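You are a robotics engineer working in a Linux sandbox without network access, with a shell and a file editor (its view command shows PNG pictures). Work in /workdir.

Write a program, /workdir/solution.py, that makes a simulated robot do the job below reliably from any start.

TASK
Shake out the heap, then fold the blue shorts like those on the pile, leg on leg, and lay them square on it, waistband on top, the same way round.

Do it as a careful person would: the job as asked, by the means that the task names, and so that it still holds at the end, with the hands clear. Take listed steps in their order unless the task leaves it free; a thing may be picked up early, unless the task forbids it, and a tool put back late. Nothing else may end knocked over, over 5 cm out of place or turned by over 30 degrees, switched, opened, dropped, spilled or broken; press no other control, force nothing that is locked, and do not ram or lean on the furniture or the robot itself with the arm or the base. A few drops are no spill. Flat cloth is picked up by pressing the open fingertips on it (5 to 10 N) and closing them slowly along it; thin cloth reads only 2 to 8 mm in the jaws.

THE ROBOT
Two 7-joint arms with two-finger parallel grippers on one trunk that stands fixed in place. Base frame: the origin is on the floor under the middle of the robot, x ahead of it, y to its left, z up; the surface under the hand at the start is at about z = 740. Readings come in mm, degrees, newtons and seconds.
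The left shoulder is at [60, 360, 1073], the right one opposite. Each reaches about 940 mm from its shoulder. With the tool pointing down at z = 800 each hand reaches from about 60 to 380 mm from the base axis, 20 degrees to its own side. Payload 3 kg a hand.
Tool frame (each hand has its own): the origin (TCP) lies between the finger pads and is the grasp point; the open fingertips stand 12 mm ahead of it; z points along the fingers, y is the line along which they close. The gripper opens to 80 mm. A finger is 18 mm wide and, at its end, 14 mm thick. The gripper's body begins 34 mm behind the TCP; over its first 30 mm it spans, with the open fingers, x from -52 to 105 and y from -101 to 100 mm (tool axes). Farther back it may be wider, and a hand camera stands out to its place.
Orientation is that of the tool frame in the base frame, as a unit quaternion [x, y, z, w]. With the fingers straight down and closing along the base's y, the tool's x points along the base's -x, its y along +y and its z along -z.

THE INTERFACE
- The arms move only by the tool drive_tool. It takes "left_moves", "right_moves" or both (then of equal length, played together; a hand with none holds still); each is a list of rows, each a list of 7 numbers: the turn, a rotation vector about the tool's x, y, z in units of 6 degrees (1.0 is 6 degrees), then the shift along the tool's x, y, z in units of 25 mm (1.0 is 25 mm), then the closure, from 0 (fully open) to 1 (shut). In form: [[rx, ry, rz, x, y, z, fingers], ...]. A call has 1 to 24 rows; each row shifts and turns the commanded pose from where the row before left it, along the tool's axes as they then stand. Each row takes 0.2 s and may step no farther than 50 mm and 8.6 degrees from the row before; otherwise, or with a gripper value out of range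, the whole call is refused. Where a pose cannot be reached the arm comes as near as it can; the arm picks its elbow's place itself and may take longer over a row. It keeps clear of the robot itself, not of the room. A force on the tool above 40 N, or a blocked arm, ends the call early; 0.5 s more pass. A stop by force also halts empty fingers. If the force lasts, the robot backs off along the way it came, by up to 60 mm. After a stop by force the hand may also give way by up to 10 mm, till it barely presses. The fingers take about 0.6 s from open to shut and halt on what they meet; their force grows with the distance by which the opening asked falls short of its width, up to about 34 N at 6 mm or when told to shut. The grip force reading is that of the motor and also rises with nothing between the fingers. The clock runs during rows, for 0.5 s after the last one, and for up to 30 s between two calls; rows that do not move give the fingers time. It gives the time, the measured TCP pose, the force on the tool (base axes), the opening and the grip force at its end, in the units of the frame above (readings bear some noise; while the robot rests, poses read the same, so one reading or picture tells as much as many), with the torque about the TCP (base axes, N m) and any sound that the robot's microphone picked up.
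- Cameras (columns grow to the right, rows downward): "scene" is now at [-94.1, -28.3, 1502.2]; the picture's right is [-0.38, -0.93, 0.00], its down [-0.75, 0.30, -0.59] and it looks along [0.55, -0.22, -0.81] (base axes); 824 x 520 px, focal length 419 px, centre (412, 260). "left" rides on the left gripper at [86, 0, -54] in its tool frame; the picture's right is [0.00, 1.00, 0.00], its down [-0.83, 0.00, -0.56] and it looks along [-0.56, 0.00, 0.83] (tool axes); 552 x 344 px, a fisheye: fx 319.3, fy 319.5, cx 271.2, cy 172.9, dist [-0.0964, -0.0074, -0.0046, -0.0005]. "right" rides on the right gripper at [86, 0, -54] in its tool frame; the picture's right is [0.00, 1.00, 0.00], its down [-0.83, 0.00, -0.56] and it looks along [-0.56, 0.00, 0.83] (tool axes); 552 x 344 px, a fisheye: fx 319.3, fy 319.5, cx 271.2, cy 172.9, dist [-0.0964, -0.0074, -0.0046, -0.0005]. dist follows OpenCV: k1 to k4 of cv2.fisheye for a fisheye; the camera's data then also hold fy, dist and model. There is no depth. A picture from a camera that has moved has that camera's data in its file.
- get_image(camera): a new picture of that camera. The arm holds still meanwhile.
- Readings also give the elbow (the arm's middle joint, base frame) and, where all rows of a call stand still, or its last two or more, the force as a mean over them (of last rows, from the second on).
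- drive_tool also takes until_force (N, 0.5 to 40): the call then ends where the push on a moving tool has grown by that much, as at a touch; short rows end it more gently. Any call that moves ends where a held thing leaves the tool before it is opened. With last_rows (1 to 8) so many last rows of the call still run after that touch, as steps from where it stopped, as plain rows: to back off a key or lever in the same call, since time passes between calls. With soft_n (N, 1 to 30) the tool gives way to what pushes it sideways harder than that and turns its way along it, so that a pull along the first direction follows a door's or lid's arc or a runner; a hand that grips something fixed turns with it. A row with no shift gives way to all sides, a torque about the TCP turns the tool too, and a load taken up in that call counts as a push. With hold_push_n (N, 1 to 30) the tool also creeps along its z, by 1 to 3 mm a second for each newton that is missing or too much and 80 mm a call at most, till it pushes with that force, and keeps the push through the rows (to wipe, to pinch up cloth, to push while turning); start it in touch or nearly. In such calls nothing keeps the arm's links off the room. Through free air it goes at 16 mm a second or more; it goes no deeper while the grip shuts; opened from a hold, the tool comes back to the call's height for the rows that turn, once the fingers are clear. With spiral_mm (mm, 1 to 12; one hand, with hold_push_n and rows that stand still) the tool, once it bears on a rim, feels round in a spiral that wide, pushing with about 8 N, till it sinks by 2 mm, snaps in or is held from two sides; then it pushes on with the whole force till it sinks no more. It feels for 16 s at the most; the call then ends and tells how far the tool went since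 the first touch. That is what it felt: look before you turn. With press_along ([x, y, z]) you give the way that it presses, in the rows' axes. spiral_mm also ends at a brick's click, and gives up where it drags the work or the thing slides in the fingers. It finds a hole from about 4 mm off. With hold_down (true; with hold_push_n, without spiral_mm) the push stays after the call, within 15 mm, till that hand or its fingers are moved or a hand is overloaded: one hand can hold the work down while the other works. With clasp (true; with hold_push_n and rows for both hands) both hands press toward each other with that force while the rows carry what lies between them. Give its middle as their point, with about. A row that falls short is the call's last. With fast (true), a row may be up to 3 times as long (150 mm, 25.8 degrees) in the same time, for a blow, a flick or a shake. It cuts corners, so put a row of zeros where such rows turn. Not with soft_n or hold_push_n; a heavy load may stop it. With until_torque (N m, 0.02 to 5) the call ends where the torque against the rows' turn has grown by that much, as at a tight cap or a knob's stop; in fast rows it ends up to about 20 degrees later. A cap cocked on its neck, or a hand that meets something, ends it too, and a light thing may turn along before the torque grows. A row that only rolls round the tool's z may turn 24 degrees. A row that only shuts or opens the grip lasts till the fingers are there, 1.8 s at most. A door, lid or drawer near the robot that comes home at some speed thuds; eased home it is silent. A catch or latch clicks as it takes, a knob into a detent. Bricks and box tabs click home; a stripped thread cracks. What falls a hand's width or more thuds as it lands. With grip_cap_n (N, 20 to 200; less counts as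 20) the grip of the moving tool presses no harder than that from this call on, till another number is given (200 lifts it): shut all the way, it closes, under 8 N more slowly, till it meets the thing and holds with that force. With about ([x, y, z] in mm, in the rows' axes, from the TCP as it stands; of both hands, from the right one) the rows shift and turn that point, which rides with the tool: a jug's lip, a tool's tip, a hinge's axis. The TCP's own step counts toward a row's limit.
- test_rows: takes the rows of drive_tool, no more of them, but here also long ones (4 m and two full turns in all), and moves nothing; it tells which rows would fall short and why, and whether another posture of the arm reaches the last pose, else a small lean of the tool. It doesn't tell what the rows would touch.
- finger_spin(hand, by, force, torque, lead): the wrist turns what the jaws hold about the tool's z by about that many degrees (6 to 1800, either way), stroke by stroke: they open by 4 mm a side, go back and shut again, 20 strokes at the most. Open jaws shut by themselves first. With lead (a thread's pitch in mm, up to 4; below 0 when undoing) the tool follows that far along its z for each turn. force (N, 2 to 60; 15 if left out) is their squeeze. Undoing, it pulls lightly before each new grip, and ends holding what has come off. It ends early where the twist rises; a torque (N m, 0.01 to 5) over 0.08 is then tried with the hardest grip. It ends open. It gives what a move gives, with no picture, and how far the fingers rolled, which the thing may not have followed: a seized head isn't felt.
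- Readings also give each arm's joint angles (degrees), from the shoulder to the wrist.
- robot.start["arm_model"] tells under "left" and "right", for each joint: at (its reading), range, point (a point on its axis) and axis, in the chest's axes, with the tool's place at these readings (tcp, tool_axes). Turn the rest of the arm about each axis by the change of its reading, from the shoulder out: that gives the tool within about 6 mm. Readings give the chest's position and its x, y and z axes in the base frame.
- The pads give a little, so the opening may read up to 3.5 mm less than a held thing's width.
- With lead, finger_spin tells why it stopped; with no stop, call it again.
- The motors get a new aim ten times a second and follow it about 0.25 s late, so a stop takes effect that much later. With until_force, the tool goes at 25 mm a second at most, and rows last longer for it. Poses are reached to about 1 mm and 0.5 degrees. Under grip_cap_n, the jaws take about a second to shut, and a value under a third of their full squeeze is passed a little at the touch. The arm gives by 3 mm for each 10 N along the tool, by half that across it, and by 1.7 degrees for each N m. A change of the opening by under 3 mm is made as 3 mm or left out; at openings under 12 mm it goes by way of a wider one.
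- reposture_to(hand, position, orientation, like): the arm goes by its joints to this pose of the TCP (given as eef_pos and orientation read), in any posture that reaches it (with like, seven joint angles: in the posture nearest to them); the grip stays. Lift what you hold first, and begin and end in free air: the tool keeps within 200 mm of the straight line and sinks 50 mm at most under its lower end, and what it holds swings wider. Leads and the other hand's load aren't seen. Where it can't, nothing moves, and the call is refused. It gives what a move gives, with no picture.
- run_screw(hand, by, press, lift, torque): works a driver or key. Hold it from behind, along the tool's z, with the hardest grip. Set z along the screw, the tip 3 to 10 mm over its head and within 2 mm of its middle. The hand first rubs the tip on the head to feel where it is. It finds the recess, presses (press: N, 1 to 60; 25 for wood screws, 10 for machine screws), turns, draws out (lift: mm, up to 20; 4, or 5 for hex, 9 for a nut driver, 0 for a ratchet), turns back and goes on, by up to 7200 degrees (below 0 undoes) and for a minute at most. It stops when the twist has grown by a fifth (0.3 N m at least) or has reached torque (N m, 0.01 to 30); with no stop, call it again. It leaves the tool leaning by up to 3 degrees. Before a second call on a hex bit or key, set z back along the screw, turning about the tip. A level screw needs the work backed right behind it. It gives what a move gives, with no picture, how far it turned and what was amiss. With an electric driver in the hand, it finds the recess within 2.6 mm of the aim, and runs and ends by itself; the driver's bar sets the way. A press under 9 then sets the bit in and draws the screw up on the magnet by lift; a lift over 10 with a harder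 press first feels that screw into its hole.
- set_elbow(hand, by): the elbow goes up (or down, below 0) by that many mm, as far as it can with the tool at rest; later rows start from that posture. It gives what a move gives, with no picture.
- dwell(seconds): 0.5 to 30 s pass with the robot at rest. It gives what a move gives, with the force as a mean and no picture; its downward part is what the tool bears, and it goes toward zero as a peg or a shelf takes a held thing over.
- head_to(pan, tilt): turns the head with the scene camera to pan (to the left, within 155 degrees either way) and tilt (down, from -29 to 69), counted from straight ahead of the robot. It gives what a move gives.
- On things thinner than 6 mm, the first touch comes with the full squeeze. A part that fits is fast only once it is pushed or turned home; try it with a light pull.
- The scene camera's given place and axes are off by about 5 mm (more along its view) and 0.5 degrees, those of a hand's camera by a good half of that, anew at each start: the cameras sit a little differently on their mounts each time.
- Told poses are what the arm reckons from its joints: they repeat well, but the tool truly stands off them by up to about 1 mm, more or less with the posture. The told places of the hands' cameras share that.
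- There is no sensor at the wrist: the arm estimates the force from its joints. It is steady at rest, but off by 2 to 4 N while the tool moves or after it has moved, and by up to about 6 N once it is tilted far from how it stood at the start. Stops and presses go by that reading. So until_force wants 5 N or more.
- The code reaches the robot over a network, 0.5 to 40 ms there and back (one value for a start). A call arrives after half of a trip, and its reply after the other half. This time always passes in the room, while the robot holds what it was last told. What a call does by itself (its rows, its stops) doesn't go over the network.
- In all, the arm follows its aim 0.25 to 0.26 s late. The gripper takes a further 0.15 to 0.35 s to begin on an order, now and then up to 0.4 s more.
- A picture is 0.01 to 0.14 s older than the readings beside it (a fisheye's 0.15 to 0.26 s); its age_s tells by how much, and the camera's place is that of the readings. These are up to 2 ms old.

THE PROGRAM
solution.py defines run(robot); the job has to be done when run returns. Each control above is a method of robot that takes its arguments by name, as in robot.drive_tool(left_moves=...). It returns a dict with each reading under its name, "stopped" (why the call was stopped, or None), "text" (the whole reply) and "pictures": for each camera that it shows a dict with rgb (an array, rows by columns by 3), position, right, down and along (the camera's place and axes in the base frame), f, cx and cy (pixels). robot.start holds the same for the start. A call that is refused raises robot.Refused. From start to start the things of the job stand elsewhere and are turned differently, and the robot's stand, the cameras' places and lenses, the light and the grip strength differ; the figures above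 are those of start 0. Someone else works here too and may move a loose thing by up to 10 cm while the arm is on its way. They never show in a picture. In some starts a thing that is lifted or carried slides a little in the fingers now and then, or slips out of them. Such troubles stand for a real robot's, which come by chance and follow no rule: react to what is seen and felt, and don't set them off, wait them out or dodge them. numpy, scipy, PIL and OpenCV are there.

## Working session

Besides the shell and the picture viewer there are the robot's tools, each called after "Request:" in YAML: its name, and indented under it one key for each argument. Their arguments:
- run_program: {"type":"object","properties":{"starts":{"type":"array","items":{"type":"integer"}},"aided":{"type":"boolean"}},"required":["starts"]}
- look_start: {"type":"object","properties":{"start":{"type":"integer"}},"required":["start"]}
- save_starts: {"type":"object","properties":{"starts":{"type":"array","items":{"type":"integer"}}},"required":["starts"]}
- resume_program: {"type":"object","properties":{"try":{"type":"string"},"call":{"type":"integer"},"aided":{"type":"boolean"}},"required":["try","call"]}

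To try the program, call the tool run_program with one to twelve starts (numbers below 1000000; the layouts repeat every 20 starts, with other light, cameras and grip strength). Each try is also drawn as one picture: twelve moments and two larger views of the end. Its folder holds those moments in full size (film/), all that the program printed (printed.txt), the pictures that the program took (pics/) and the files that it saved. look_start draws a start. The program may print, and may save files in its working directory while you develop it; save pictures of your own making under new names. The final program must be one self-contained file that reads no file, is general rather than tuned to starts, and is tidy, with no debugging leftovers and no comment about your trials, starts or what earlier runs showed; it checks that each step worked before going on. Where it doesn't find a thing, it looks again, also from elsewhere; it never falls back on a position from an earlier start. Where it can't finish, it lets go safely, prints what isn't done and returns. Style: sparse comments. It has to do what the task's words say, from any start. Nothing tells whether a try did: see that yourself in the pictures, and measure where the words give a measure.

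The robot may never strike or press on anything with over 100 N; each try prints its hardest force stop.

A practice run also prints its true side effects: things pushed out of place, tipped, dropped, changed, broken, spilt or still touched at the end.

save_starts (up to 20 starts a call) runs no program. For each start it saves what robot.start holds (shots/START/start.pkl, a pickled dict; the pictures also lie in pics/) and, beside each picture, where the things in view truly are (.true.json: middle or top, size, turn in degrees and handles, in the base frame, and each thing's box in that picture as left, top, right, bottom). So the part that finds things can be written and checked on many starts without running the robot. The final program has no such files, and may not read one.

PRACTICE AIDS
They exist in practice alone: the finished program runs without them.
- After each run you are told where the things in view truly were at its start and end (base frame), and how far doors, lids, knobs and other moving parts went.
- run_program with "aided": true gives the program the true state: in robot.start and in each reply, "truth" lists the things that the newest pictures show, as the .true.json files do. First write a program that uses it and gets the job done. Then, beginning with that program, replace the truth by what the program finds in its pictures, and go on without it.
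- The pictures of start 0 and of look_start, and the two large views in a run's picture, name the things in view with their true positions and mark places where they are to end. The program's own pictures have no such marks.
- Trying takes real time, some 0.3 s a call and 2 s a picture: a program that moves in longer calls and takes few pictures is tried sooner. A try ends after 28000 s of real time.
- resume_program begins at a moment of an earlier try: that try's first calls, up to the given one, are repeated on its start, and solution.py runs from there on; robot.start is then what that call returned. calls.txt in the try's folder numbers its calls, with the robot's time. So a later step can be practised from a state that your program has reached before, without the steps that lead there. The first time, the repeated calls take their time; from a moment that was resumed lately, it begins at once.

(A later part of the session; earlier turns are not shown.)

```bash
cd /workdir; ls; cat mk.sh; wc -l src/*.py; cat src/a_arms.py
```

```text
dev
mk.sh
pics
runs
shots
solution.py
src
start0
tmp
#!/bin/bash
cd /workdir; cat src/a_arms.py src/b_eyes.py src/c_job.py src/z_dev.py $1 > solution.py; python3 -c "import solution"
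  233 src/a_arms.py
  236 src/b_eyes.py
  326 src/c_job.py
   75 src/z_dev.py
  870 total
"""Shake out a heap of shorts, fold them leg on leg and lay them on the pile."""
from contextlib import suppress
from itertools import permutations

import cv2
import numpy as np
from scipy.ndimage import gaussian_filter1d, maximum_filter1d
from scipy.spatial.transform import Rotation

HANDS = ("left", "right")
SHOULDER = {"left": np.array([60.0, 360, 1073]), "right": np.array([60.0, -360, 1073])}
WRIST_RANGE = (255, 702)
TABLE = 740
WALL = 872  # the gripper's body stays on this side of it
TOUCH = TABLE + 16  # TCP height with the fingertips on flat cloth
UP = np.array([0, 0, 1.0])


class Setback(Exception):
    """A step did not work; the job goes on from a new look."""


def unit(v):
    return np.asarray(v, float) / max(np.linalg.norm(v), 1e-9)


def heading(v):
    return float(np.degrees(np.arctan2(v[1], v[0])))


def towards(degrees):
    return np.array([np.cos(np.radians(degrees)), np.sin(np.radians(degrees))])


def left_of(v):
    return np.array([-v[1], v[0]])


def above(xy, z):
    return np.array([xy[0], xy[1], z], float)


def turn(axis, degrees):
    return Rotation.from_euler(axis, degrees, degrees=True).as_matrix()


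def down(yaw=0, lean=0, roll=0):
    """Fingers down, closing along y; lean tips them forward, roll to the left."""
    return turn("z", yaw) @ turn("y", -lean) @ turn("x", roll) @ np.diag([-1.0, 1, -1])


def rotation_between(a, b):
    return Rotation.from_matrix(a.T @ b).as_rotvec(degrees=True)


def wrist_distance(hand, position, frame):
    arm = position - 207 * frame[:, 2] - SHOULDER[hand]
    along = arm @ frame[:, 2]
    return np.hypot(along, np.sqrt(max(arm @ arm - along ** 2, 0)) - 88)


def within_reach(hand, position, frame):
    """The frame, tilted just as much as the arm needs to get there."""
    nearest, farthest = WRIST_RANGE
    distance = wrist_distance(hand, position, frame)
    if nearest <= distance <= farthest:
        return frame
    sign = 1 if distance > farthest else -1
    axis = sign * unit(np.cross(-UP, position - SHOULDER[hand]))
    low, high = 0.0, np.radians(50 if sign > 0 else 35)
    for _ in range(10):
        middle = (low + high) / 2
        distance = wrist_distance(hand, position, Rotation.from_rotvec(axis * middle).as_matrix() @ frame)
        if distance > farthest if sign > 0 else distance < nearest:
            low = middle
        else:
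            high = middle
    return Rotation.from_rotvec(axis * high).as_matrix() @ frame


def clear_of_wall(position, frame):
    body = np.array([(x, y, -34) for x in (-52, 105) for y in (-101, 101)])
    return position[0] + (body @ frame[0]).max() < WALL


def pinch_frame(hand, xy, yaw, lean, roll):
    """The frame nearest to that yaw and lean that reaches the table at xy, or None."""
    position = above(xy, TOUCH)
    for twist in sorted(range(-60, 61, 10), key=abs):
        for tilt in sorted(range(-20, 21, 2), key=lambda tilt: abs(tilt - lean)):
            frame = down(yaw + twist, tilt, roll)
            if WRIST_RANGE[0] <= wrist_distance(hand, position, frame) <= WRIST_RANGE[1] and clear_of_wall(position, frame):
                return frame
    return None


def reachable(hand, position, frame):
    tilted = within_reach(hand, position, frame)
    return np.linalg.norm(rotation_between(down(heading(-frame[:, 0])), tilted)) < 24 and clear_of_wall(position, tilted)


def opened(width):
    return 1 - width / 80


class Arms:
    """Moves the hands through waypoints (position, frame, closure); None keeps a value."""

    def __init__(self, robot):
        self.robot = robot
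        self.state = robot.start
        self.closure = {hand: float(self.width(hand) < 15) for hand in HANDS}

    def at(self, hand):
        return np.array(self.state[hand + "_eef_pos"], float)

    def frame(self, hand):
        return Rotation.from_quat(self.state[hand + "_orientation"]).as_matrix()

    def width(self, hand):
        return self.state[hand + "_width"]

    def holds(self, hand):
        return self.closure[hand] == 1 and 0.7 < self.width(hand) < 30

    def span(self):
        return float(np.linalg.norm(self.at("left") - self.at("right")))

    def picture(self, hand):
        return self.robot.get_image(camera=hand)["pictures"][hand]

    def raise_elbow(self, hand):
        with suppress(self.robot.Refused):
            self.state = self.robot.set_elbow(hand=hand, by=200)

    def shoulder_twist(self, hand):
        return abs(self.state[hand + "_joint angles"][2])

    def unwind(self, hand):
        """Brings a twisted arm back to the posture it began in."""
        if self.shoulder_twist(hand) > 45:
            with suppress(self.robot.Refused):
                self.state = self.robot.reposture_to(
                    hand=hand, position=self.state[hand + "_eef_pos"], orientation=self.state[hand + "_orientation"],
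                    like=self.robot.start[hand + "_joint angles"])

    def play(self, tracks, **options):
        """Runs the rows; True if a stop that was reckoned with ended them."""
        held = [hand for hand in HANDS if self.holds(hand) and not (hand in tracks and "hold_push_n" in options)]
        for first in range(0, len(next(iter(tracks.values()))), 24):
            moves = {}
            for hand, track in tracks.items():
                position, frame, rows = self.at(hand), self.frame(hand), []
                for goal, goal_frame, closure in track[first:first + 24]:
                    shift = frame.T @ (goal - position) / 25
                    rows.append([float(v) for v in (*rotation_between(frame, goal_frame) / 6, *shift, closure)])
                    position, frame = goal, goal_frame
                moves[hand + "_moves"] = rows
            try:
                self.state = self.robot.drive_tool(**moves, **options)
            except self.robot.Refused as refusal:
                raise Setback(f"a move was refused: {refusal}")
            for hand in tracks:
                self.closure[hand] = moves[hand + "_moves"][-1][6]
            for hand in held:
                if self.closure[hand] == 1 and not self.holds(hand):
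                    raise Setback(f"the cloth slipped from the {hand} hand")
            if self.state["stopped"]:
                if "until_force" in options or "hold_push_n" in options:
                    return True
                raise Setback(f"a move was stopped: {self.state['stopped']}")
            for hand, track in tracks.items():
                error = self.at(hand) - track[first:first + 24][-1][0]
                if np.linalg.norm(error[:2] if "hold_push_n" in options else error) > 20:
                    raise Setback(f"the {hand} hand fell short")
        return False

    def move(self, step=47, rest=0, **options):
        ways = {hand: options.pop(hand) for hand in HANDS if hand in options}
        ways = {hand: way if isinstance(way, list) else [way] for hand, way in ways.items()}
        if step > 49:
            options["fast"] = True
        most = 22 if step > 49 else 8
        start = {hand: (self.at(hand), self.frame(hand), self.closure[hand]) for hand in ways}
        last, tracks = dict(start), {hand: [] for hand in ways}
        for leg in range(max(map(len, ways.values()))):
            goal = {}
            for hand, way in ways.items():
                given = (*way[min(leg, len(way) - 1)], None, None)
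                position, frame, closure = (old if new is None else new for old, new in zip(start[hand], given))
                goal[hand] = (np.array(position, float), frame, closure)
            count = max(1, *(int(np.ceil(max(np.linalg.norm(goal[h][0] - start[h][0]) / step,
                                             np.linalg.norm(rotation_between(start[h][1], goal[h][1])) / most)))
                             for h in ways))
            shares, done = list(np.arange(count, 0, -1) / count), 0.0
            while shares:
                row = {hand: self.between(hand, start[hand], goal[hand], shares[-1]) for hand in ways}
                turned = max(np.linalg.norm(rotation_between(last[hand][1], row[hand][1])) for hand in ways)
                if turned > most + 0.3 and shares[-1] - done > 1e-3:
                    shares.append((done + shares[-1]) / 2)
                    continue
                done, last = shares.pop(), row
                for hand in ways:
                    tracks[hand].append(row[hand])
            start = goal
        return self.play({hand: track + track[-1:] * rest for hand, track in tracks.items()}, **options)

    @staticmethod
    def between(hand, start, goal, share):
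        position = start[0] + share * (goal[0] - start[0])
        frame = start[1] @ Rotation.from_rotvec(share * rotation_between(start[1], goal[1]), degrees=True).as_matrix()
        closure = goal[2] if share == 1 else start[2] + share * (goal[2] - start[2])
        return position, within_reach(hand, position, frame), closure

    def move_pair(self, middles, span, **options):
        """Carries an edge that hangs between the hands, across the robot's front."""
        side = np.array([0, span / 2, 0])
        return self.move(left=[(middle + side, down(-90)) for middle in np.array(middles, float)],
                         right=[(middle - side, down(90)) for middle in np.array(middles, float)], **options)

    def press_and_shut(self, hands):
        """Presses the open fingertips on the cloth and closes them slowly along it."""
        for _ in range(4):
            self.play({hand: [(self.at(hand), self.frame(hand), self.closure[hand])] * 3 for hand in hands},
                      hold_push_n=8)
            if all(self.state[hand + "_ft_force"][2] > 5 for hand in hands):
                break
        # Folds that slide out of the closing jaws end a call early.
        for rows in (5, 2, 1, 1):
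            self.play({hand: [(self.at(hand), self.frame(hand), closure) for closure in
                              np.linspace(opened(self.width(hand)), 1, rows + 1)[1:]] for hand in hands}, hold_push_n=8)
            if not self.state["stopped"]:
                return
```

```bash
cd /workdir; cat src/b_eyes.py
```

```text
BENCH = (225, 880, -690, 440)
WAIST = 380


def fits(sizes, least, most):
    return bool(np.all(np.less(least, sizes) & np.less(sizes, most)))


def project(picture, points):
    rays = points - np.asarray(picture["position"])
    x, y, z = (rays @ np.asarray(picture[axis]) for axis in ("right", "down", "along"))
    radius = np.hypot(x, y) + 1e-9
    angle = np.arctan2(radius, z)
    bent = angle * np.polyval([*picture["dist"][::-1], 1], angle ** 2)
    scale = np.where(angle < 0.92, bent, 10) / radius
    return np.stack([picture["cx"] + picture["f"] * scale * x, picture["cy"] + picture["fy"] * scale * y], -1)


class View:
    """A hand camera's picture, laid out on a level plane."""

    def __init__(self, picture, box=BENCH, z=TABLE + 4, cell=2.0):
        self.cell = cell
        self.xy = np.stack(np.meshgrid(np.arange(box[0], box[1], cell), np.arange(box[2], box[3], cell),
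                                       indexing="ij"), -1)
        pixels = project(picture, np.dstack([self.xy, np.full(self.xy.shape[:2], z)])).astype(np.float32)
        rgb = cv2.GaussianBlur(picture["rgb"].astype(np.float32), (0, 0), 0.9)
        self.rgb = cv2.remap(rgb, pixels[..., 0], pixels[..., 1], cv2.INTER_LINEAR)
        rows, columns = rgb.shape[:2]
        self.seen = ((pixels >= 1) & (pixels <= (columns - 2, rows - 2))).all(-1)
        logs = np.log(self.rgb + 4)
        self.tint = logs[..., 2:] - logs[..., :2]

    def table_tint(self):
        x, y = self.xy[..., 0], self.xy[..., 1]
        tints = self.tint[self.seen & (x > 280) & (x < 850) & (y > -600) & (y < 410) & (self.rgb.min(-1) > 35)]
        return np.median(tints[tints[:, 0] <= np.percentile(tints[:, 0], 50)], axis=0)

    def blue(self, table_tint):
        mask = (self.tint - table_tint > (0.22, 0.13)).all(-1) & self.seen & (self.rgb.max(-1) > 10)
        kernel = np.ones((3, 3), np.uint8)
        mask = cv2.morphologyEx(mask.astype(np.uint8), cv2.MORPH_OPEN, kernel)
        return cv2.morphologyEx(mask, cv2.MORPH_CLOSE, kernel) > 0

    def inside(self, polygon, margin=0):
        mask = np.zeros(self.seen.shape, np.uint8)
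        cells = np.round((polygon - self.xy[0, 0]) / self.cell)[:, ::-1].astype(np.int32)
        cv2.fillPoly(mask, [cells], 1)
        if margin:
            cv2.polylines(mask, [cells], True, int(margin > 0), int(2 * abs(margin) / self.cell))
        return mask > 0

    def shapes(self, mask, least=3000):
        """The patches of a mask, the largest first."""
        contours, _ = cv2.findContours(mask.astype(np.uint8), cv2.RETR_EXTERNAL, cv2.CHAIN_APPROX_NONE)
        found = [Shape(self, contour[:, 0, ::-1] * self.cell + self.xy[0, 0]) for contour in contours
                 if cv2.contourArea(contour) * self.cell ** 2 > least]
        return sorted(found, key=lambda shape: -shape.area)


class Shape:
    """A patch of cloth in base x and y; its outline runs anticlockwise in steps of STEP."""

    STEP = 2.0

    def __init__(self, view, contour):
        self.view, self.mask = view, view.inside(contour)
        self.points = view.xy[self.mask]
        self.area = len(self.points) * view.cell ** 2
        self.middle = self.points.mean(0)
        if cv2.contourArea(contour.astype(np.float32), oriented=True) < 0:
            contour = contour[::-1]
        ring = gaussian_filter1d(contour, 3 / view.cell, axis=0, mode="wrap")
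        ring = np.vstack([ring, ring[:1]])
        run = np.r_[0, np.cumsum(np.linalg.norm(np.diff(ring, axis=0), axis=1))]
        steps = np.arange(0, run[-1], self.STEP)
        self.outline = np.stack([np.interp(steps, run, ring[:, axis]) for axis in (0, 1)], -1)

    def rim(self, index):
        return self.outline[index % len(self.outline)]

    def extreme(self, direction, where=slice(None)):
        points = self.outline[where]
        reach = points @ unit(direction)
        return points[reach > reach.max() - 1.5].mean(0)

    def farthest_from(self, point):
        return self.outline[np.argmax(np.linalg.norm(self.outline - point, axis=1))]

    def distance_to(self, point):
        """How far the point lies outside the shape."""
        return -cv2.pointPolygonTest(self.outline.astype(np.float32), tuple(map(float, point)), True)

    def pointing(self, tip):
        """The way a tip of the shape points."""
        return unit(tip - self.points[np.linalg.norm(self.points - tip, axis=1) < 60].mean(0))

    def thickest(self):
        depth = cv2.distanceTransform(np.pad(self.mask, 1).astype(np.uint8), cv2.DIST_L2, 5)[1:-1, 1:-1]
        return self.view.xy[np.unravel_index(np.argmax(depth), depth.shape)]

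    def corners(self):
        """Outline index -> degrees turned, for each convex corner."""
        ring = self.outline @ (1, 1j)
        turned = np.angle((np.roll(ring, -14) - ring) / (ring - np.roll(ring, 14)), deg=True)
        peaks = (turned > 35) & (turned == maximum_filter1d(turned, 21, mode="wrap"))
        return {index: turned[index] for index in np.flatnonzero(peaks)}

    def straight_side(self, facing, where=slice(None)):
        """Outward normal of the longest straight side that faces about that heading."""
        normals = towards(facing + np.arange(-25, 25, 0.5)).T
        reach = self.outline[where] @ normals.T
        gaps = np.percentile(reach, 97, axis=0) - reach
        return normals[np.argmax(np.exp(-(gaps / 4) ** 2).sum(0))]

    def reach(self, origin, along, outward, steps):
        """How far the shape reaches outward, at each of those steps along a line."""
        s, t = (self.points - origin) @ along, (self.points - origin) @ outward
        return np.array([t[np.abs(s - step) < 3].max(initial=-999) for step in steps])


class Grip:
    """A place to pinch: a point of an edge, and that edge's outward direction.

    With side 1 or -1 the point is the corner that ends the edge on its left or right; with side 0 it is a tip.
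    The TCP goes depth inside the edge."""

    def __init__(self, point, outward, side=None, depth=0, opening=50, lean=0, roll=0, inset=22):
        self.point, self.outward, self.side = np.array(point, float), unit(outward), side
        self.depth, self.opening, self.lean, self.roll, self.inset = depth, opening, lean, roll, inset

    def place(self, shape):
        """The point of this shape's edge to take, or None if the shape does not fit."""
        along = left_of(self.outward)
        near = shape.points[np.linalg.norm(shape.points - self.point, axis=1) < 55]
        if len(near) * shape.view.cell ** 2 < 300:
            return None
        point = self.point
        if self.side is not None:
            reach = near @ unit(self.outward + self.side * along)
            point = near[reach > reach.max() - (2 if self.side else 20)].mean(0) - self.inset * self.side * along
        strip = near[np.abs((near - point) @ along) < 8]
        if not len(strip):
            return None
        point = point + self.outward * ((strip - point) @ self.outward).max()
        return point if np.linalg.norm(point - self.point) < 48 else None


def tip_grip(shape, tip):
    return Grip(tip, shape.pointing(tip), 0, depth=8, opening=54)


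def find_waistband(shape, facing):
    """Grips for both ends of a waist-long side that faces that way, in outline order; or None."""
    corners, found = shape.corners(), []
    for first, last in permutations(corners, 2):
        length = (last - first) % len(shape.outline) * shape.STEP
        chord = shape.rim(last) - shape.rim(first)
        if 270 < length < 425 and np.linalg.norm(chord) > 0.88 * length and -left_of(unit(chord)) @ facing > 0.75:
            found.append((min(corners[first], 90) + min(corners[last], 90) - abs(length - WAIST) / 2, first, last))
    if not found:
        return None
    _, first, last = max(found)
    lean = 14 if np.linalg.norm(shape.rim(last) - shape.rim(first)) < 300 else 0  # keeps the wrists apart
    return (Grip(shape.rim(first), left_of(shape.rim(first + 5) - shape.rim(first + 35)), -1, lean=lean, inset=15),
            Grip(shape.rim(last), left_of(shape.rim(last - 35) - shape.rim(last - 5)), 1, lean=lean, inset=15))


def find_open_shorts(shape):
    """Landmarks of shorts that lie open and flat with the waistband farthest, or None."""
    band = find_waistband(shape, towards(0))
    if band is None:
        return None
    waist = {-1: band[0].point, 1: band[1].point}
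    left, middle = unit(waist[1] - waist[-1]), (waist[1] + waist[-1]) / 2
    legward = left_of(left)
    s, t = (shape.outline - middle) @ legward, (shape.outline - middle) @ left
    between = (s > 150) & (np.abs(t) < 60)
    if not between.any():
        return None
    crotch = shape.extreme(-legward, between)
    sizes = [np.linalg.norm(waist[1] - waist[-1]), (crotch - middle) @ legward, (crotch - middle) @ left, shape.area / 1000]
    hem = {}
    for side in (1, -1):
        leg = side * (shape.outline - crotch) @ left > 0
        hem[side] = shape.extreme(legward + 0.9 * side * left, leg)
        inner = shape.extreme(legward - 0.7 * side * left, leg)
        sizes += [np.linalg.norm(a - b) for a, b in ((hem[side], waist[side]), (hem[side], crotch), (hem[side], inner), (inner, crotch))]
    least = (335, 255, -25, 205, *(435, 322, 218, 150) * 2)
    most = (400, 308, 25, 255, *(508, 372, 275, 215) * 2)
    return {"waist": waist, "hem": hem, "left": left, "flat": fits(sizes, least, most)}


class Frame:
    """The box of folded cloth, squared to its straight left side."""

    def __init__(self, shape, left):
        self.shape, self.left, self.far = shape, left, -left_of(left)
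        t = shape.outline @ left
        side = np.median(t[t > t.max() - 12])
        steps = np.arange(60, 150, 10)
        far, near = (way * np.median(shape.reach(side * left, -left, way * self.far, steps)) for way in (1, -1))
        self.corner = near * self.far + side * left
        self.depth, self.width = far - near, side - t.min()

    def at(self, ahead, across):
        """The point that far beyond the near edge and in from the left side."""
        return self.corner + ahead * self.far - across * self.left

    def widths(self, aheads):
        return self.shape.reach(self.corner, self.far, -self.left, aheads)

    def bends(self, aheads):
        """How far the left side strays from its line."""
        return np.abs(self.shape.reach(self.corner, self.far, self.left, aheads))


def find_folded_shorts(shape):
    """The frame of the pile's outline, or None."""
    part = shape.outline[:, 1] > shape.outline[:, 1].max() - 270
    frame = Frame(shape, unit(shape.straight_side(90, part) - left_of(shape.straight_side(180, part))))
    sizes = [frame.depth, frame.width, frame.bends(np.arange(25, frame.depth - 20, 10)).max(initial=0)]
    return frame if fits(sizes, (252, 286, -1), (290, 900, 9)) else None


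def find_doubled_shorts(shape):
    """The frame of shorts that lie leg on leg, waistband farthest and fold to the left; or None."""
    seat = np.abs(shape.outline[:, 0] - shape.outline[:, 0].max() + 165) < 135
    if not seat.any():
        return None
    frame = Frame(shape, shape.straight_side(90, seat))
    sizes = [frame.depth, shape.area / 1000, *frame.widths(frame.depth - np.array([25, 150, 245, 400])),
             frame.bends(frame.depth - np.arange(30, 270, 10)).max()]
    return frame if fits(sizes, (435, 100, 165, 220, 245, 287, -1), (490, 134, 222, 280, 305, 345, 14)) else None
```

```bash
cd /workdir; cat src/c_job.py
```

```text
LOOK = ((320, -300, 1250), down(0, -2), 0)
ASIDE = ((420, -620, 1100), down(0), 0)
PARK = ((390, 230, 1130), down(0, -4), 0)
PILE_TOP = TABLE + 32
TIME_LIMIT = 2200
TIME_TO_REFOLD = 800


def closing_yaw(hand, outward):
    """The yaw that closes the jaws along outward, with the wrist near its middle."""
    easy = -55 if hand == "left" else 55
    return (heading(outward) - easy + 180) % 180 - 90 + easy


class Job:
    def __init__(self, robot):
        self.arms = Arms(robot)
        self.tint = {}
        self.pile = None
        self.setbacks = 0

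    def view(self, hand, **where):
        """A new top view from that hand, and what is blue in it."""
        view = View(self.arms.picture(hand), **where)
        if hand not in self.tint:
            self.tint[hand] = view.table_tint()
        return view, view.blue(self.tint[hand])

    def beside_pile(self, hand, **where):
        view, blue = self.view(hand, **where)
        return view.shapes(blue & ~view.inside(self.pile.shape.outline, 18), least=400)

    def cloth(self, hand, around=None, **where):
        if around is not None:
            where.update(box=(around[0] - 100, around[0] + 100, around[1] - 100, around[1] + 100), cell=1.0)
        shapes = self.beside_pile(hand, **where)
        if not shapes:
            raise Setback("the shorts are not in view")
        return shapes[0]

    def stand_back(self):
        arms = self.arms
        lift = {hand: above(arms.at(hand), max(arms.at(hand)[2], 880)) for hand in HANDS}
        arms.move(step=90, rest=1, left=[(lift["left"],), PARK], right=[(lift["right"],), (lift["right"] + 60 * UP,), LOOK])
        for hand in HANDS:
            arms.unwind(hand)

    def pile_shape(self, z=PILE_TOP - 12, box=BENCH):
        view, blue = self.view("left", z=z, cell=1.5, box=box)
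        return max(view.shapes(blue, least=50000), key=lambda shape: shape.middle[1], default=None)

    def sees_pile(self):
        shape = self.pile_shape()
        pile = shape and find_folded_shorts(shape)
        self.pile = pile or self.pile
        return bool(pile)

    def find_pile(self):
        for shift in ((0, 90, 70), (-40, -90, 110), (0, 0, 0)):
            if self.sees_pile():
                return
            self.arms.move(left=(np.add(PARK[0], shift),), rest=1)
        raise Setback("the pile is not in view")

    def pinch(self, grips):
        """Takes an edge with each of these hands, after a close look at it."""
        arms = self.arms
        frames = {hand: pinch_frame(hand, grip.point, closing_yaw(hand, grip.outward), grip.lean, grip.roll)
                  for hand, grip in grips.items()}
        if any(frame is None for frame in frames.values()):
            raise Setback("an edge lies out of reach")
        hover = {hand: (above(grip.point, TOUCH + 95), frames[hand], opened(grip.opening)) for hand, grip in grips.items()}
        for hand in sorted(grips, reverse=True):
            arms.move(step=90, rest=1, **{hand: [(hover[hand][0] + 70 * UP, *hover[hand][1:]), hover[hand]]})
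            if len(grips) > 1:
                arms.raise_elbow(hand)
        empty = list(grips)
        for deeper in (0, 8, 16):
            ways = {}
            for hand in empty:
                grip = grips[hand]
                point = grip.place(self.cloth(hand, around=grip.point))
                if point is None:
                    raise Setback("the edge is not where it was seen")
                point = point - grip.outward * (grip.depth + deeper)
                ways[hand] = [(above(point, TOUCH + 50), frames[hand]), (above(point, TOUCH + 14),), (above(point, TOUCH + 3),)]
            arms.move(**ways)
            arms.press_and_shut(ways)
            with suppress(Setback):
                arms.move(step=12, rest=1, **{hand: (arms.at(hand) + 24 * UP,) for hand in ways})
            empty = [hand for hand in grips if not arms.holds(hand) or arms.width(hand) < 1.4]
            if not empty:
                return
            arms.move(rest=1, **{hand: [(None, None, hover[hand][2]), hover[hand]] for hand in empty})
        raise Setback("the fingers did not catch the edge")

    def sweep_off(self, outwards, length=60):
        """Lets go, and strokes the edges that stood in the jaws flat."""
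        arms = self.arms
        arms.move(**{hand: (None, None, opened(16)) for hand in outwards})
        ways = {}
        for hand, outward in outwards.items():
            ends = [arms.at(hand) + above(stroke * outward, -2) for stroke in range(0, length + 1, 5)]
            ways[hand] = ([end for end in ends if reachable(hand, end, arms.frame(hand))] or ends[:1])[-1],
        with suppress(Setback):
            arms.move(step=12, **ways)

    def grab(self, hand, point):
        """Feels its way down onto crumpled cloth and takes a fold of it."""
        arms = self.arms
        arms.move(step=70, **{hand: [(above(point, 1000), down(0), opened(56)), (above(point, 900),)]})
        arms.move(**{hand: (above(point, TOUCH + 70),)})
        arms.move(step=5, until_force=6, **{hand: (above(point, TOUCH + 3),)})
        arms.press_and_shut([hand])
        if not arms.holds(hand):
            raise Setback("the fingers did not catch the heap")

    def pick_heap(self, shape):
        self.arms.move(step=90, right=(above(np.minimum(shape.thickest(), (760, 0)), 1030), down(0)), rest=1)
        shape = self.cloth("right", z=TABLE + 30)
        point = shape.thickest()
        if self.setbacks % 2:
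            tip = shape.farthest_from(point)
            point = tip - 35 * shape.pointing(tip)
        self.grab("right", np.clip(point, (265, -640), (810, 0)))

    def shake_and_trail(self, height):
        """Shakes what the right hand holds and draws it out on the table; gives its free tip."""
        arms = self.arms
        top = np.array([430.0, -280, 1470])
        arms.move(step=70, right=[(arms.at("right") + 200 * UP,), (top, down(60))])
        arms.move(step=130, right=[(top + dz * UP,) for dz in (-120, 0) * 3])
        arms.move(right=((360, -100, 1460),), rest=2)
        arms.move(right=((760, -550, height), down(45)))
        arms.raise_elbow("right")
        arms.move(step=90, left=((335, -105, 1100), down(-48, 6), 0), rest=1)
        shape = self.cloth("left")
        return tip_grip(shape, shape.extreme(towards(132)))

    def string_out(self, shape):
        """The lowest tip of hanging cloth is a corner: takes the shorts by two of those."""
        arms = self.arms
        self.pick_heap(shape)
        for enough in (440, 440, 440, 380, 380):
            tip = self.shake_and_trail(950)
            length = np.linalg.norm(tip.point - arms.at("right")[:2])
            if length > enough:
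                return self.pinch({"left": tip})
            if length < 200:
                arms.move(step=70, left=PARK)
                tip = self.shake_and_trail(820)
            arms.move(step=70, left=PARK, right=((740, -520, 800),))
            arms.move(right=[(None, None, 0), ((740, -520, 940),)])
            self.pinch({"right": tip})
        raise Setback("the shorts still hang in a bunch")

    def shake_and_lay(self, widest):
        """Shakes the shorts between both hands, then draws them over the table's front edge and lays them down."""
        arms = self.arms
        span = float(np.clip(arms.span() - 25, 260, widest - 30))
        arms.move(**{hand: (above(arms.at(hand), max(arms.at(hand)[2], 900)),) for hand in HANDS})
        arms.move_pair([(500, -280, 1310)], span, step=70)
        taut = arms.move_pair([(500, -280, 1310)], widest, step=max((widest - span) / 46, 2), until_force=6)
        span = arms.span() - 6 * taut
        if max(map(arms.shoulder_twist, HANDS)) > 90:
            raise Setback("an arm is too twisted to come near the trunk")
        arms.move_pair([(560, -280, 1350), (450, -280, 1280)] * 2, span, step=140)
        arms.move_pair([(185, -290, 1300)], span, rest=1)
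        arms.move_pair([(185, -290, 1110)], span, rest=1)
        arms.move_pair([(430, -290, 1010), (690, -290, 815), (730, -290, TOUCH + 9)], span)
        self.sweep_off({hand: towards(0) for hand in HANDS}, 40)

    def fold_legs(self, marks):
        """Turns the left half over onto the right half, by the ends of its side seam."""
        arms = self.arms
        self.pinch({"left": Grip(marks["hem"][1], marks["left"], 1), "right": Grip(marks["waist"][1], marks["left"], -1)})
        near = 335
        far = near + np.sqrt(min(arms.span() + 5, 415) ** 2 - 130 ** 2)
        arms.move(step=35, left=[(arms.at("left") + 90 * UP,), ((near, 165, 900), down())],
                  right=[(arms.at("right") + (0, 15, 50),), ((far, 50, 840), down())])
        arms.move(step=35, rest=1, left=[((near, 25, 900),), ((near, -110, 870),), ((near - 10, -325, 830),)],
                  right=[((far, -30, 880),), ((far, -110, 875),), ((far, -205, 815),)])
        corners = {}
        for hand, offset, direction in (("left", (-20, -95), (-1, -1)), ("right", (18, -90), (1, -0.7))):
            expected = arms.at(hand)[:2] + offset
            shape = self.cloth(hand, around=expected)
            clear = shape.outline[:, 1] < arms.at(hand)[1] - 40
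            corners[hand] = shape.extreme(direction, clear) if clear.any() else None
            if corners[hand] is None or np.linalg.norm(corners[hand] - expected) > 75:
                raise Setback("the lower leg is not where it should be")
        ahead = towards(heading(corners["right"] - corners["left"]) - 15)
        ends = {"left": corners["left"] + 19 * ahead + 7 * left_of(ahead),
                "right": corners["right"] - 31 * ahead + 13 * left_of(ahead)}
        arms.move(step=25, **{hand: (above(end, TOUCH + 11),) for hand, end in ends.items()})
        self.sweep_off({hand: -left_of(ahead) for hand in HANDS})

    def put_on_pile(self, doubled):
        """Lifts the doubled shorts at the cross fold and draws them onto the pile, legs underneath."""
        arms = self.arms
        self.find_pile()
        pile = self.pile
        fold = doubled.depth - (pile.depth - 29)
        slanted = fold - 6  # spreads the legs as far as those on the pile
        self.pinch({"left": Grip(doubled.at(fold, 0), doubled.left, depth=10, opening=44, roll=-4),
                    "right": Grip(doubled.at(slanted, doubled.widths([slanted])[0]), -doubled.left, depth=19, opening=58, roll=4)})
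        span = max(arms.span() - 4, 203)

        def carry(corners, yaw):
            across = above(towards(yaw - 90), 0)
            arms.move(step=35, left=[(corner, down(yaw, 0, -8)) for corner in corners],
                      right=[(corner + span * across, down(yaw, 0, 8)) for corner in corners])

        carry([arms.at("left") + (0, 0, 100), arms.at("left") + (60, 0, 315)], heading(doubled.far))
        carry([above(pile.at(ahead, 25), PILE_TOP + height) for ahead, height in
               ((pile.depth + 62, 330), (pile.depth + 62, 260), (71, 60), (26, 28))], heading(pile.far) - 1)
        # The left hand keeps the shorts in place while the right one strokes its edge out.
        self.sweep_off({"right": -pile.left}, 65)
        arms.move(right=(arms.at("right") + 100 * UP,), left=(None, None, opened(20)))
        arms.move(step=7, left=[(arms.at("left") + above(14 * pile.left, 0),), (arms.at("left") + above(20 * pile.left, 35),)])

    def lies_neatly(self):
        """The shorts reach the pile's far edge and stick out nowhere."""
        pile = self.pile
        # Seen at a slant, a waistband that lies on the far edge shows beyond it.
        slanted = self.pile_shape()
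        self.arms.move(step=70, left=(above(pile.at(145, 145), 1135), down(heading(pile.far), -26)), rest=1)
        top = self.pile_shape(z=PILE_TOP + 14, box=(225, 880, -300, 520))
        if not slanted or not top:
            return False
        waistband = np.median(slanted.reach(pile.corner, -pile.left, pile.far, np.arange(30, 150, 10))) - pile.depth
        ahead, across = ((top.outline - pile.corner) @ way for way in (pile.far, -pile.left))
        beyond = [waistband, -ahead.min(), ahead.max() - pile.depth, -across.min(), across.max() - pile.width,
                  max(map(pile.shape.distance_to, top.outline[::2]))]
        slack = 6 * (self.arms.state["clock"] > TIME_TO_REFOLD)
        return fits(beyond, (5, -25, -25, -25, -5 - slack, -25), np.add((55, 16, 19, 15, 22, 30), slack))

    def let_go(self):
        """Lays what is held on the free part of the table."""
        arms = self.arms
        holding = [hand for hand in HANDS if arms.holds(hand)]
        if holding:
            arms.move(**{hand: (above(arms.at(hand), max(arms.at(hand)[2], 900)),) for hand in holding})
        if len(holding) == 2:
            arms.move_pair([(480, -300, 1250), (620, -300, 830)], max(arms.span() - 10, 230))
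        elif holding:
            y = -220 if holding == ["left"] else -380
            other, = set(HANDS) - set(holding)
            arms.move(step=70, **{other: [(arms.at(other) + 80 * UP, None, 0), PARK if other == "left" else ASIDE]})
            arms.move(**{holding[0]: [((450, y, 1380), down()), ((600, y, 850),)]})
        if max(arms.closure.values()) > 0.9:
            arms.move(left=(None, None, 0), right=(None, None, 0))

    def fetch(self):
        """Takes the shorts off the pile, or from beside it, with the left hand."""
        shapes = self.beside_pile("left")
        aside = shapes and shapes[0].area > (8000 if self.setbacks % 2 else 30000)
        self.grab("left", shapes[0].thickest() if aside else self.pile.at(130, 100))
        return "fetched"

    def step(self, done):
        """Does what the shorts need next, and tells how they were left."""
        if done == "pile":
            return self.fetch()
        if self.pile is None:
            self.find_pile()
        elif done in ("heap", "fetched", "setback"):
            self.sees_pile()
        shapes = self.beside_pile("right")
        if not shapes or shapes[0].thickest()[1] > -20 or self.pile.shape.distance_to(shapes[0].middle) < 60:
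            return self.fetch()
        shape = shapes[0]
        marks, doubled = find_open_shorts(shape), find_doubled_shorts(shape)
        band = find_waistband(shape, towards(180)) if shape.area > 120000 else None
        if band and abs((band[0].point + band[1].point)[1] / 2 + 290) > 110:
            band = None
        if done in ("legs", "setback") and doubled:
            self.put_on_pile(doubled)
            return "pile"
        if done in ("waist", "setback") and marks and marks["flat"]:
            self.fold_legs(marks)
            return "legs"
        if done == "waist" and marks and shape.area > 170000:
            self.pinch({hand: tip_grip(shape, shape.extreme(towards(way))) for hand, way in zip(HANDS, (130, -130))})
            self.shake_and_lay(540)
            return "hems"
        if done in ("tips", "hems", "setback") and band:
            self.pinch(dict(zip(HANDS, band)))
            self.shake_and_lay(385)
            return "waist"
        if done == "tips":
            tip = shape.extreme(towards(180))
            tips = sorted((tip, shape.farthest_from(tip)), key=lambda point: -point[1])
            self.pinch({hand: tip_grip(shape, point) for hand, point in zip(HANDS, tips)})
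            self.shake_and_lay(540)
            return "hems"
        self.string_out(shape)
        self.shake_and_lay(540)
        return "tips"

    def work(self):
        done, setbacks_in_a_row = "heap", 0
        while setbacks_in_a_row < 10:
            try:
                self.let_go()
                self.stand_back()
                if done == "pile" and self.lies_neatly():
                    return True
                if self.arms.state["clock"] > TIME_LIMIT - TIME_TO_REFOLD * (done == "pile"):
                    break
                done, setbacks_in_a_row = self.step(done), 0
            except Setback as setback:
                print(f"Trying again: {setback}.")
                self.setbacks += 1
                setbacks_in_a_row += 1
                done = "heap" if done in ("heap", "setback") else "setback"
        with suppress(Setback):
            self.let_go()
            self.stand_back()
        return False


def run(robot):
    if not Job(robot).work():
        print("Not done: the shorts do not lie neatly folded on the pile.")
```

```bash
cd /workdir; cat src/z_dev.py; cat dev/lim.py; ls tmp; ls runs | tail; cat tmp/endm.py tmp/ends2.py tmp/brief.py
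```

```text
import sys as _sys
def _note(s): open("log.txt", "a").write(s + "\n")
_f = lambda v: "[" + " ".join(f"{x:.0f}" for x in v) + "]"
def _line(arms, tag):
    r = arms.state
    s = f"{tag} t={r['clock']:.0f} n={_N[0]}"
    for h in HANDS:
        s += f" {h[0].upper()}{_f(r[h + '_eef_pos'])} w{r[h + '_width']:.1f} F{_f(r[h + '_ft_force'])}"
    for t in r.get("truth", []) or []:
        if t.get("name", "").startswith("blue"):
            s += " | " + " ".join(_f(c) for c in t["own_corners"]) + f" o{t['lies_open']} top{t['top_z']:.0f}"
            for h in HANDS:
                if arms.holds(h):
                    d = np.linalg.norm(np.array(t["own_corners"]) - arms.at(h), axis=1)
                    s += f" {h[0].upper()}={['h0', 'h1', 'w1', 'w0'][d.argmin()]}+{d.min():.0f}"
    _note(s)
_N = [0]; _S = {}
_fits = fits
def fits(sizes, least, most):
    _S[_sys._getframe(1).f_code.co_name] = sizes
    return _fits(sizes, least, most)
def _wrap(cls, name, before=None, after=None):
    old = getattr(cls, name)
    def new(self, *a, **k):
        caller = _sys._getframe(1).f_code.co_name
        if before: before(self, caller, *a, **k)
        out = old(self, *a, **k)
        if after: after(self, caller, out, *a, **k)
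        return out
    setattr(cls, name, new)
_J = {}
_wrap(Job, "step", before=lambda j, c, done: _J.update(job=j, done=done))
_doubled = find_doubled_shorts
def find_doubled_shorts(shape):
    out = _doubled(shape); done = _J["done"]
    sizes = _S.pop("find_open_shorts", []) if done == "waist" else _S.get("find_doubled_shorts", []) if done == "legs" else []
    _line(_J["job"].arms, f"look {done} {shape.area / 1000:.0f} {_f(sizes) if len(sizes) else ''}")
    return out
_wrap(Job, "sees_pile", after=lambda j, c, out: _line(j.arms, f"pile {j.pile.corner.round()} {heading(j.pile.far):.1f} {j.pile.depth:.0f} {j.pile.width:.0f}" if out else "nopile"))
_wrap(Job, "pinch", after=lambda j, c, out, g: _line(j.arms, "tug"))
_wrap(Job, "fetch", after=lambda j, c, out: _line(j.arms, "fetch"))
_wrap(Job, "shake_and_trail", after=lambda j, c, tip, h: _line(j.arms, f"trail {np.linalg.norm(tip.point - j.arms.at('right')[:2]):.0f}"))
_wrap(Job, "sweep_off", before=lambda j, c, *a: _line(j.arms, {"fold_legs": "folded", "put_on_pile": "laid"}.get(c, f"span {j.arms.span():.0f}")))
_wrap(Job, "lies_neatly", after=lambda j, c, out: _line(j.arms, f"end {_f(_S.get('lies_neatly', []))}{'' if out else 'REJ'}"))
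_play = Arms.play
def _logged_play(self, tracks, **kw):
    try:
        return _play(self, tracks, **kw)
    except Setback as e:
        _line(self, "SETBACK " + str(e)[:90] + " goal " + " ".join(_f(t[-1][0]) for t in tracks.values()))
        raise
    finally:
        extra = [l for l in self.state["text"].split("\n") if not l.startswith(("stops so", "left_", "right_", "chest", "head", "clock", "truth", "left joints", "right joints"))]
        if extra: _note(f"   note t={self.state['clock']} {str(extra)[:400]}")
        if "hold_push_n" in kw: _line(self, "pinch")
Arms.play = _logged_play
class _Counting:
    def __init__(self, robot): self._r = robot
    def __getattr__(self, name):
        v = getattr(self._r, name)
        if name in ("start", "Refused"): return v
        def call(**kw):
            out = v(**kw); _N[0] += 1
            return out
        return call
_run = run
def run(robot):
    (_experiment if "_experiment" in globals() else _run)(_Counting(robot))
def _joints(arms, tag):
    r = arms.state
    _note(f"J {tag} n={_N[0]} " + " ".join(f"{h[0].upper()}{_f(r[h + '_eef_pos'])} q{_f(r[h + '_joint angles'])} e{_f(r[h + '_elbow'])}" for h in HANDS))
_wrap(Arms, "move", after=lambda a, c, out, **k: _joints(a, c) if c in ("move_pair", "carry", "pinch", "sweep_off") else None)
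_wrap(Arms, "raise_elbow", after=lambda a, c, out, h: _joints(a, "elbow"))
TIME_LIMIT = 1000
TIME_TO_REFOLD = 500
all.png
brief.py
chk.py
endm.py
ends.py
ends2.py
fake.py
fpin.py
kin.py
last.py
lk.py
looks.py
marks.py
o.png
o2.png
offs.py
pilev.py
pilez.py
pilez2.py
pinches.py
seq.py
smoke.py
util.py
w.py
027_start51
028_start41
028_start46
028_start49
029_start40
029_start41
029_start45
029_start46
029_start49
029_start51
import sys,glob,re,numpy as np
for run in sys.argv[1:]:
  for d in sorted(glob.glob(f'/workdir/runs/{run}_*'),key=lambda d:int(d.split('start')[1])):
    log=open(d+'/log.txt').read()
    e=re.findall(r'\nend .*\| (.*) o.*top(\d+)',log)
    if not e: continue
    m=re.findall(r'pile \[\s*(\S+?)\.?\s+(\S+?)\.?\] (\S+) (\S+) (\S+)',log)[-1]
    c=np.array([float(m[0]),float(m[1])]); a=np.radians(float(m[2])); far=np.array([np.cos(a),np.sin(a)]); left=np.array([-far[1],far[0]])
    P=np.array(re.findall(r'-?\d+',e[-1][0]),float).reshape(4,3)
    print(d.split('/')[-1],m[2:],' '.join(f'{n}({(p[:2]-c)@far:.0f},{-(p[:2]-c)@left:.0f})' for n,p in zip(('h0','h1','w1','w0'),P)),e[-1][1], 'dh %.0f dw %.0f'%(np.linalg.norm(P[0,:2]-P[1,:2]),np.linalg.norm(P[2,:2]-P[3,:2])))
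import sys,glob,re
from util import *
ims=[];lb=[]
for pat in sys.argv[1:]:
  for d in sorted(glob.glob(f'/workdir/runs/{pat}*'),key=lambda d:(d.split('_')[0],int(d.split('start')[1]))):
    log=open(d+'/log.txt').read()
    if '\nend ' not in log: continue
    fs=[f for f in sorted(glob.glob(d+'/pics/*left.png'))]
    ps=[p for p in map(loadpic,fs) if p['position'][2]>1190 and p['along'][2]<-.97]
    m=re.findall(r'pile \[\s*(\S+?)\.?\s+(\S+?)\.?\] (\S+) (\S+) (\S+)',log)[-1]; p=ps[-1]
    c=np.array([float(m[0]),float(m[1])]); a=np.radians(float(m[2])); far=np.array([np.cos(a),np.sin(a)]); left=np.array([-far[1],far[0]])
    S=1.05; A,B=np.meshgrid(np.arange(320,-45,-S),np.arange(-50,350,S),indexing='ij')
    uv=project(p,np.dstack([c+A[...,None]*far-B[...,None]*left,np.full(A.shape,786)])).astype(np.float32)
    im=cv2.remap(np.ascontiguousarray(p['rgb'][:,:,::-1]),uv[...,0],uv[...,1],cv2.INTER_CUBIC)
    im=cv2.convertScaleAbs(im,alpha=165/np.median(im[100:250,100:250,0]))
    P=lambda a,b:(int((b+50)/S),int((320-a)/S))
    cv2.rectangle(im,P(-3,-2),P(275,315),(0,0,255),1)
    top=re.findall(r'\nend .*top(\d+)',log)
    ims.append(im); lb.append(d.split('/')[-1]+' '+(top[-1] if top else ''))
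sheet(ims,min(4 if len(ims)<9 else 5,len(ims)),labels=lb)
import sys,glob,re
run=sys.argv[1]; only=sys.argv[2].split(',') if len(sys.argv)>2 else None
for d in sorted(glob.glob(f'/workdir/runs/{run}_*'),key=lambda d:int(d.split('start')[1])):
    if only and d.split('start')[1] not in only: continue
    out=[]
    for l in open(d+'/log.txt'):
        w=l.split()
        n=re.search(r' n=(\d+)',l); n=n and n[1]
        g=''.join(re.findall(r' [LR]=\S+',l)); ws='/'.join(x for x in re.findall(r' w(\S+) F',l) if float(x)<20)
        o=re.search(r' o(0\.\d+)',l); o=o[1][1:] if o else ''
        if w[0]=='look': out.append(f'\n  #{n} '+re.sub(r'\s+',' ',l[5:l.index(' t=')]).replace('None','-').replace('[ ','[')+o)
        elif w[0]=='pinch' and ws: out.append(f'p{ws}')
        elif w[0]=='tug' and out[-1][0]=='p' and any(abs(float(a)-float(b))>1.5 for a,b in zip(ws.split('/'),out[-1][1:].split('/'))): out[-1]+='>'+ws
        elif w[0]=='end': out.append(f'END#{n} '+re.sub(r'[\s.]+',' ',l[4:l.index(' t=')])+re.search(r' top\d+|$',l)[0])
        elif w[0] in('trail',): out.append(f't{w[1]}')
        elif w[0] in('span',): out.append(f's{w[1]}{g}')
        elif w[0]=='SETBACK': out.append(f'!{n} '+l[8:l.index(' t=')].replace('the cloth slipped from the','slip'))
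        elif w[0] in('laid','fetch','nopile'): out.append(f'{w[0]}#{n}({ws})')
    print(d.split('/')[-1],' '.join(out))
```

```bash
cd /workdir; ./mk.sh dev/lim.py; tail -3 solution.py
```

```text
_wrap(Arms, "raise_elbow", after=lambda a, c, out, h: _joints(a, "elbow"))
TIME_LIMIT = 1000
TIME_TO_REFOLD = 500
```

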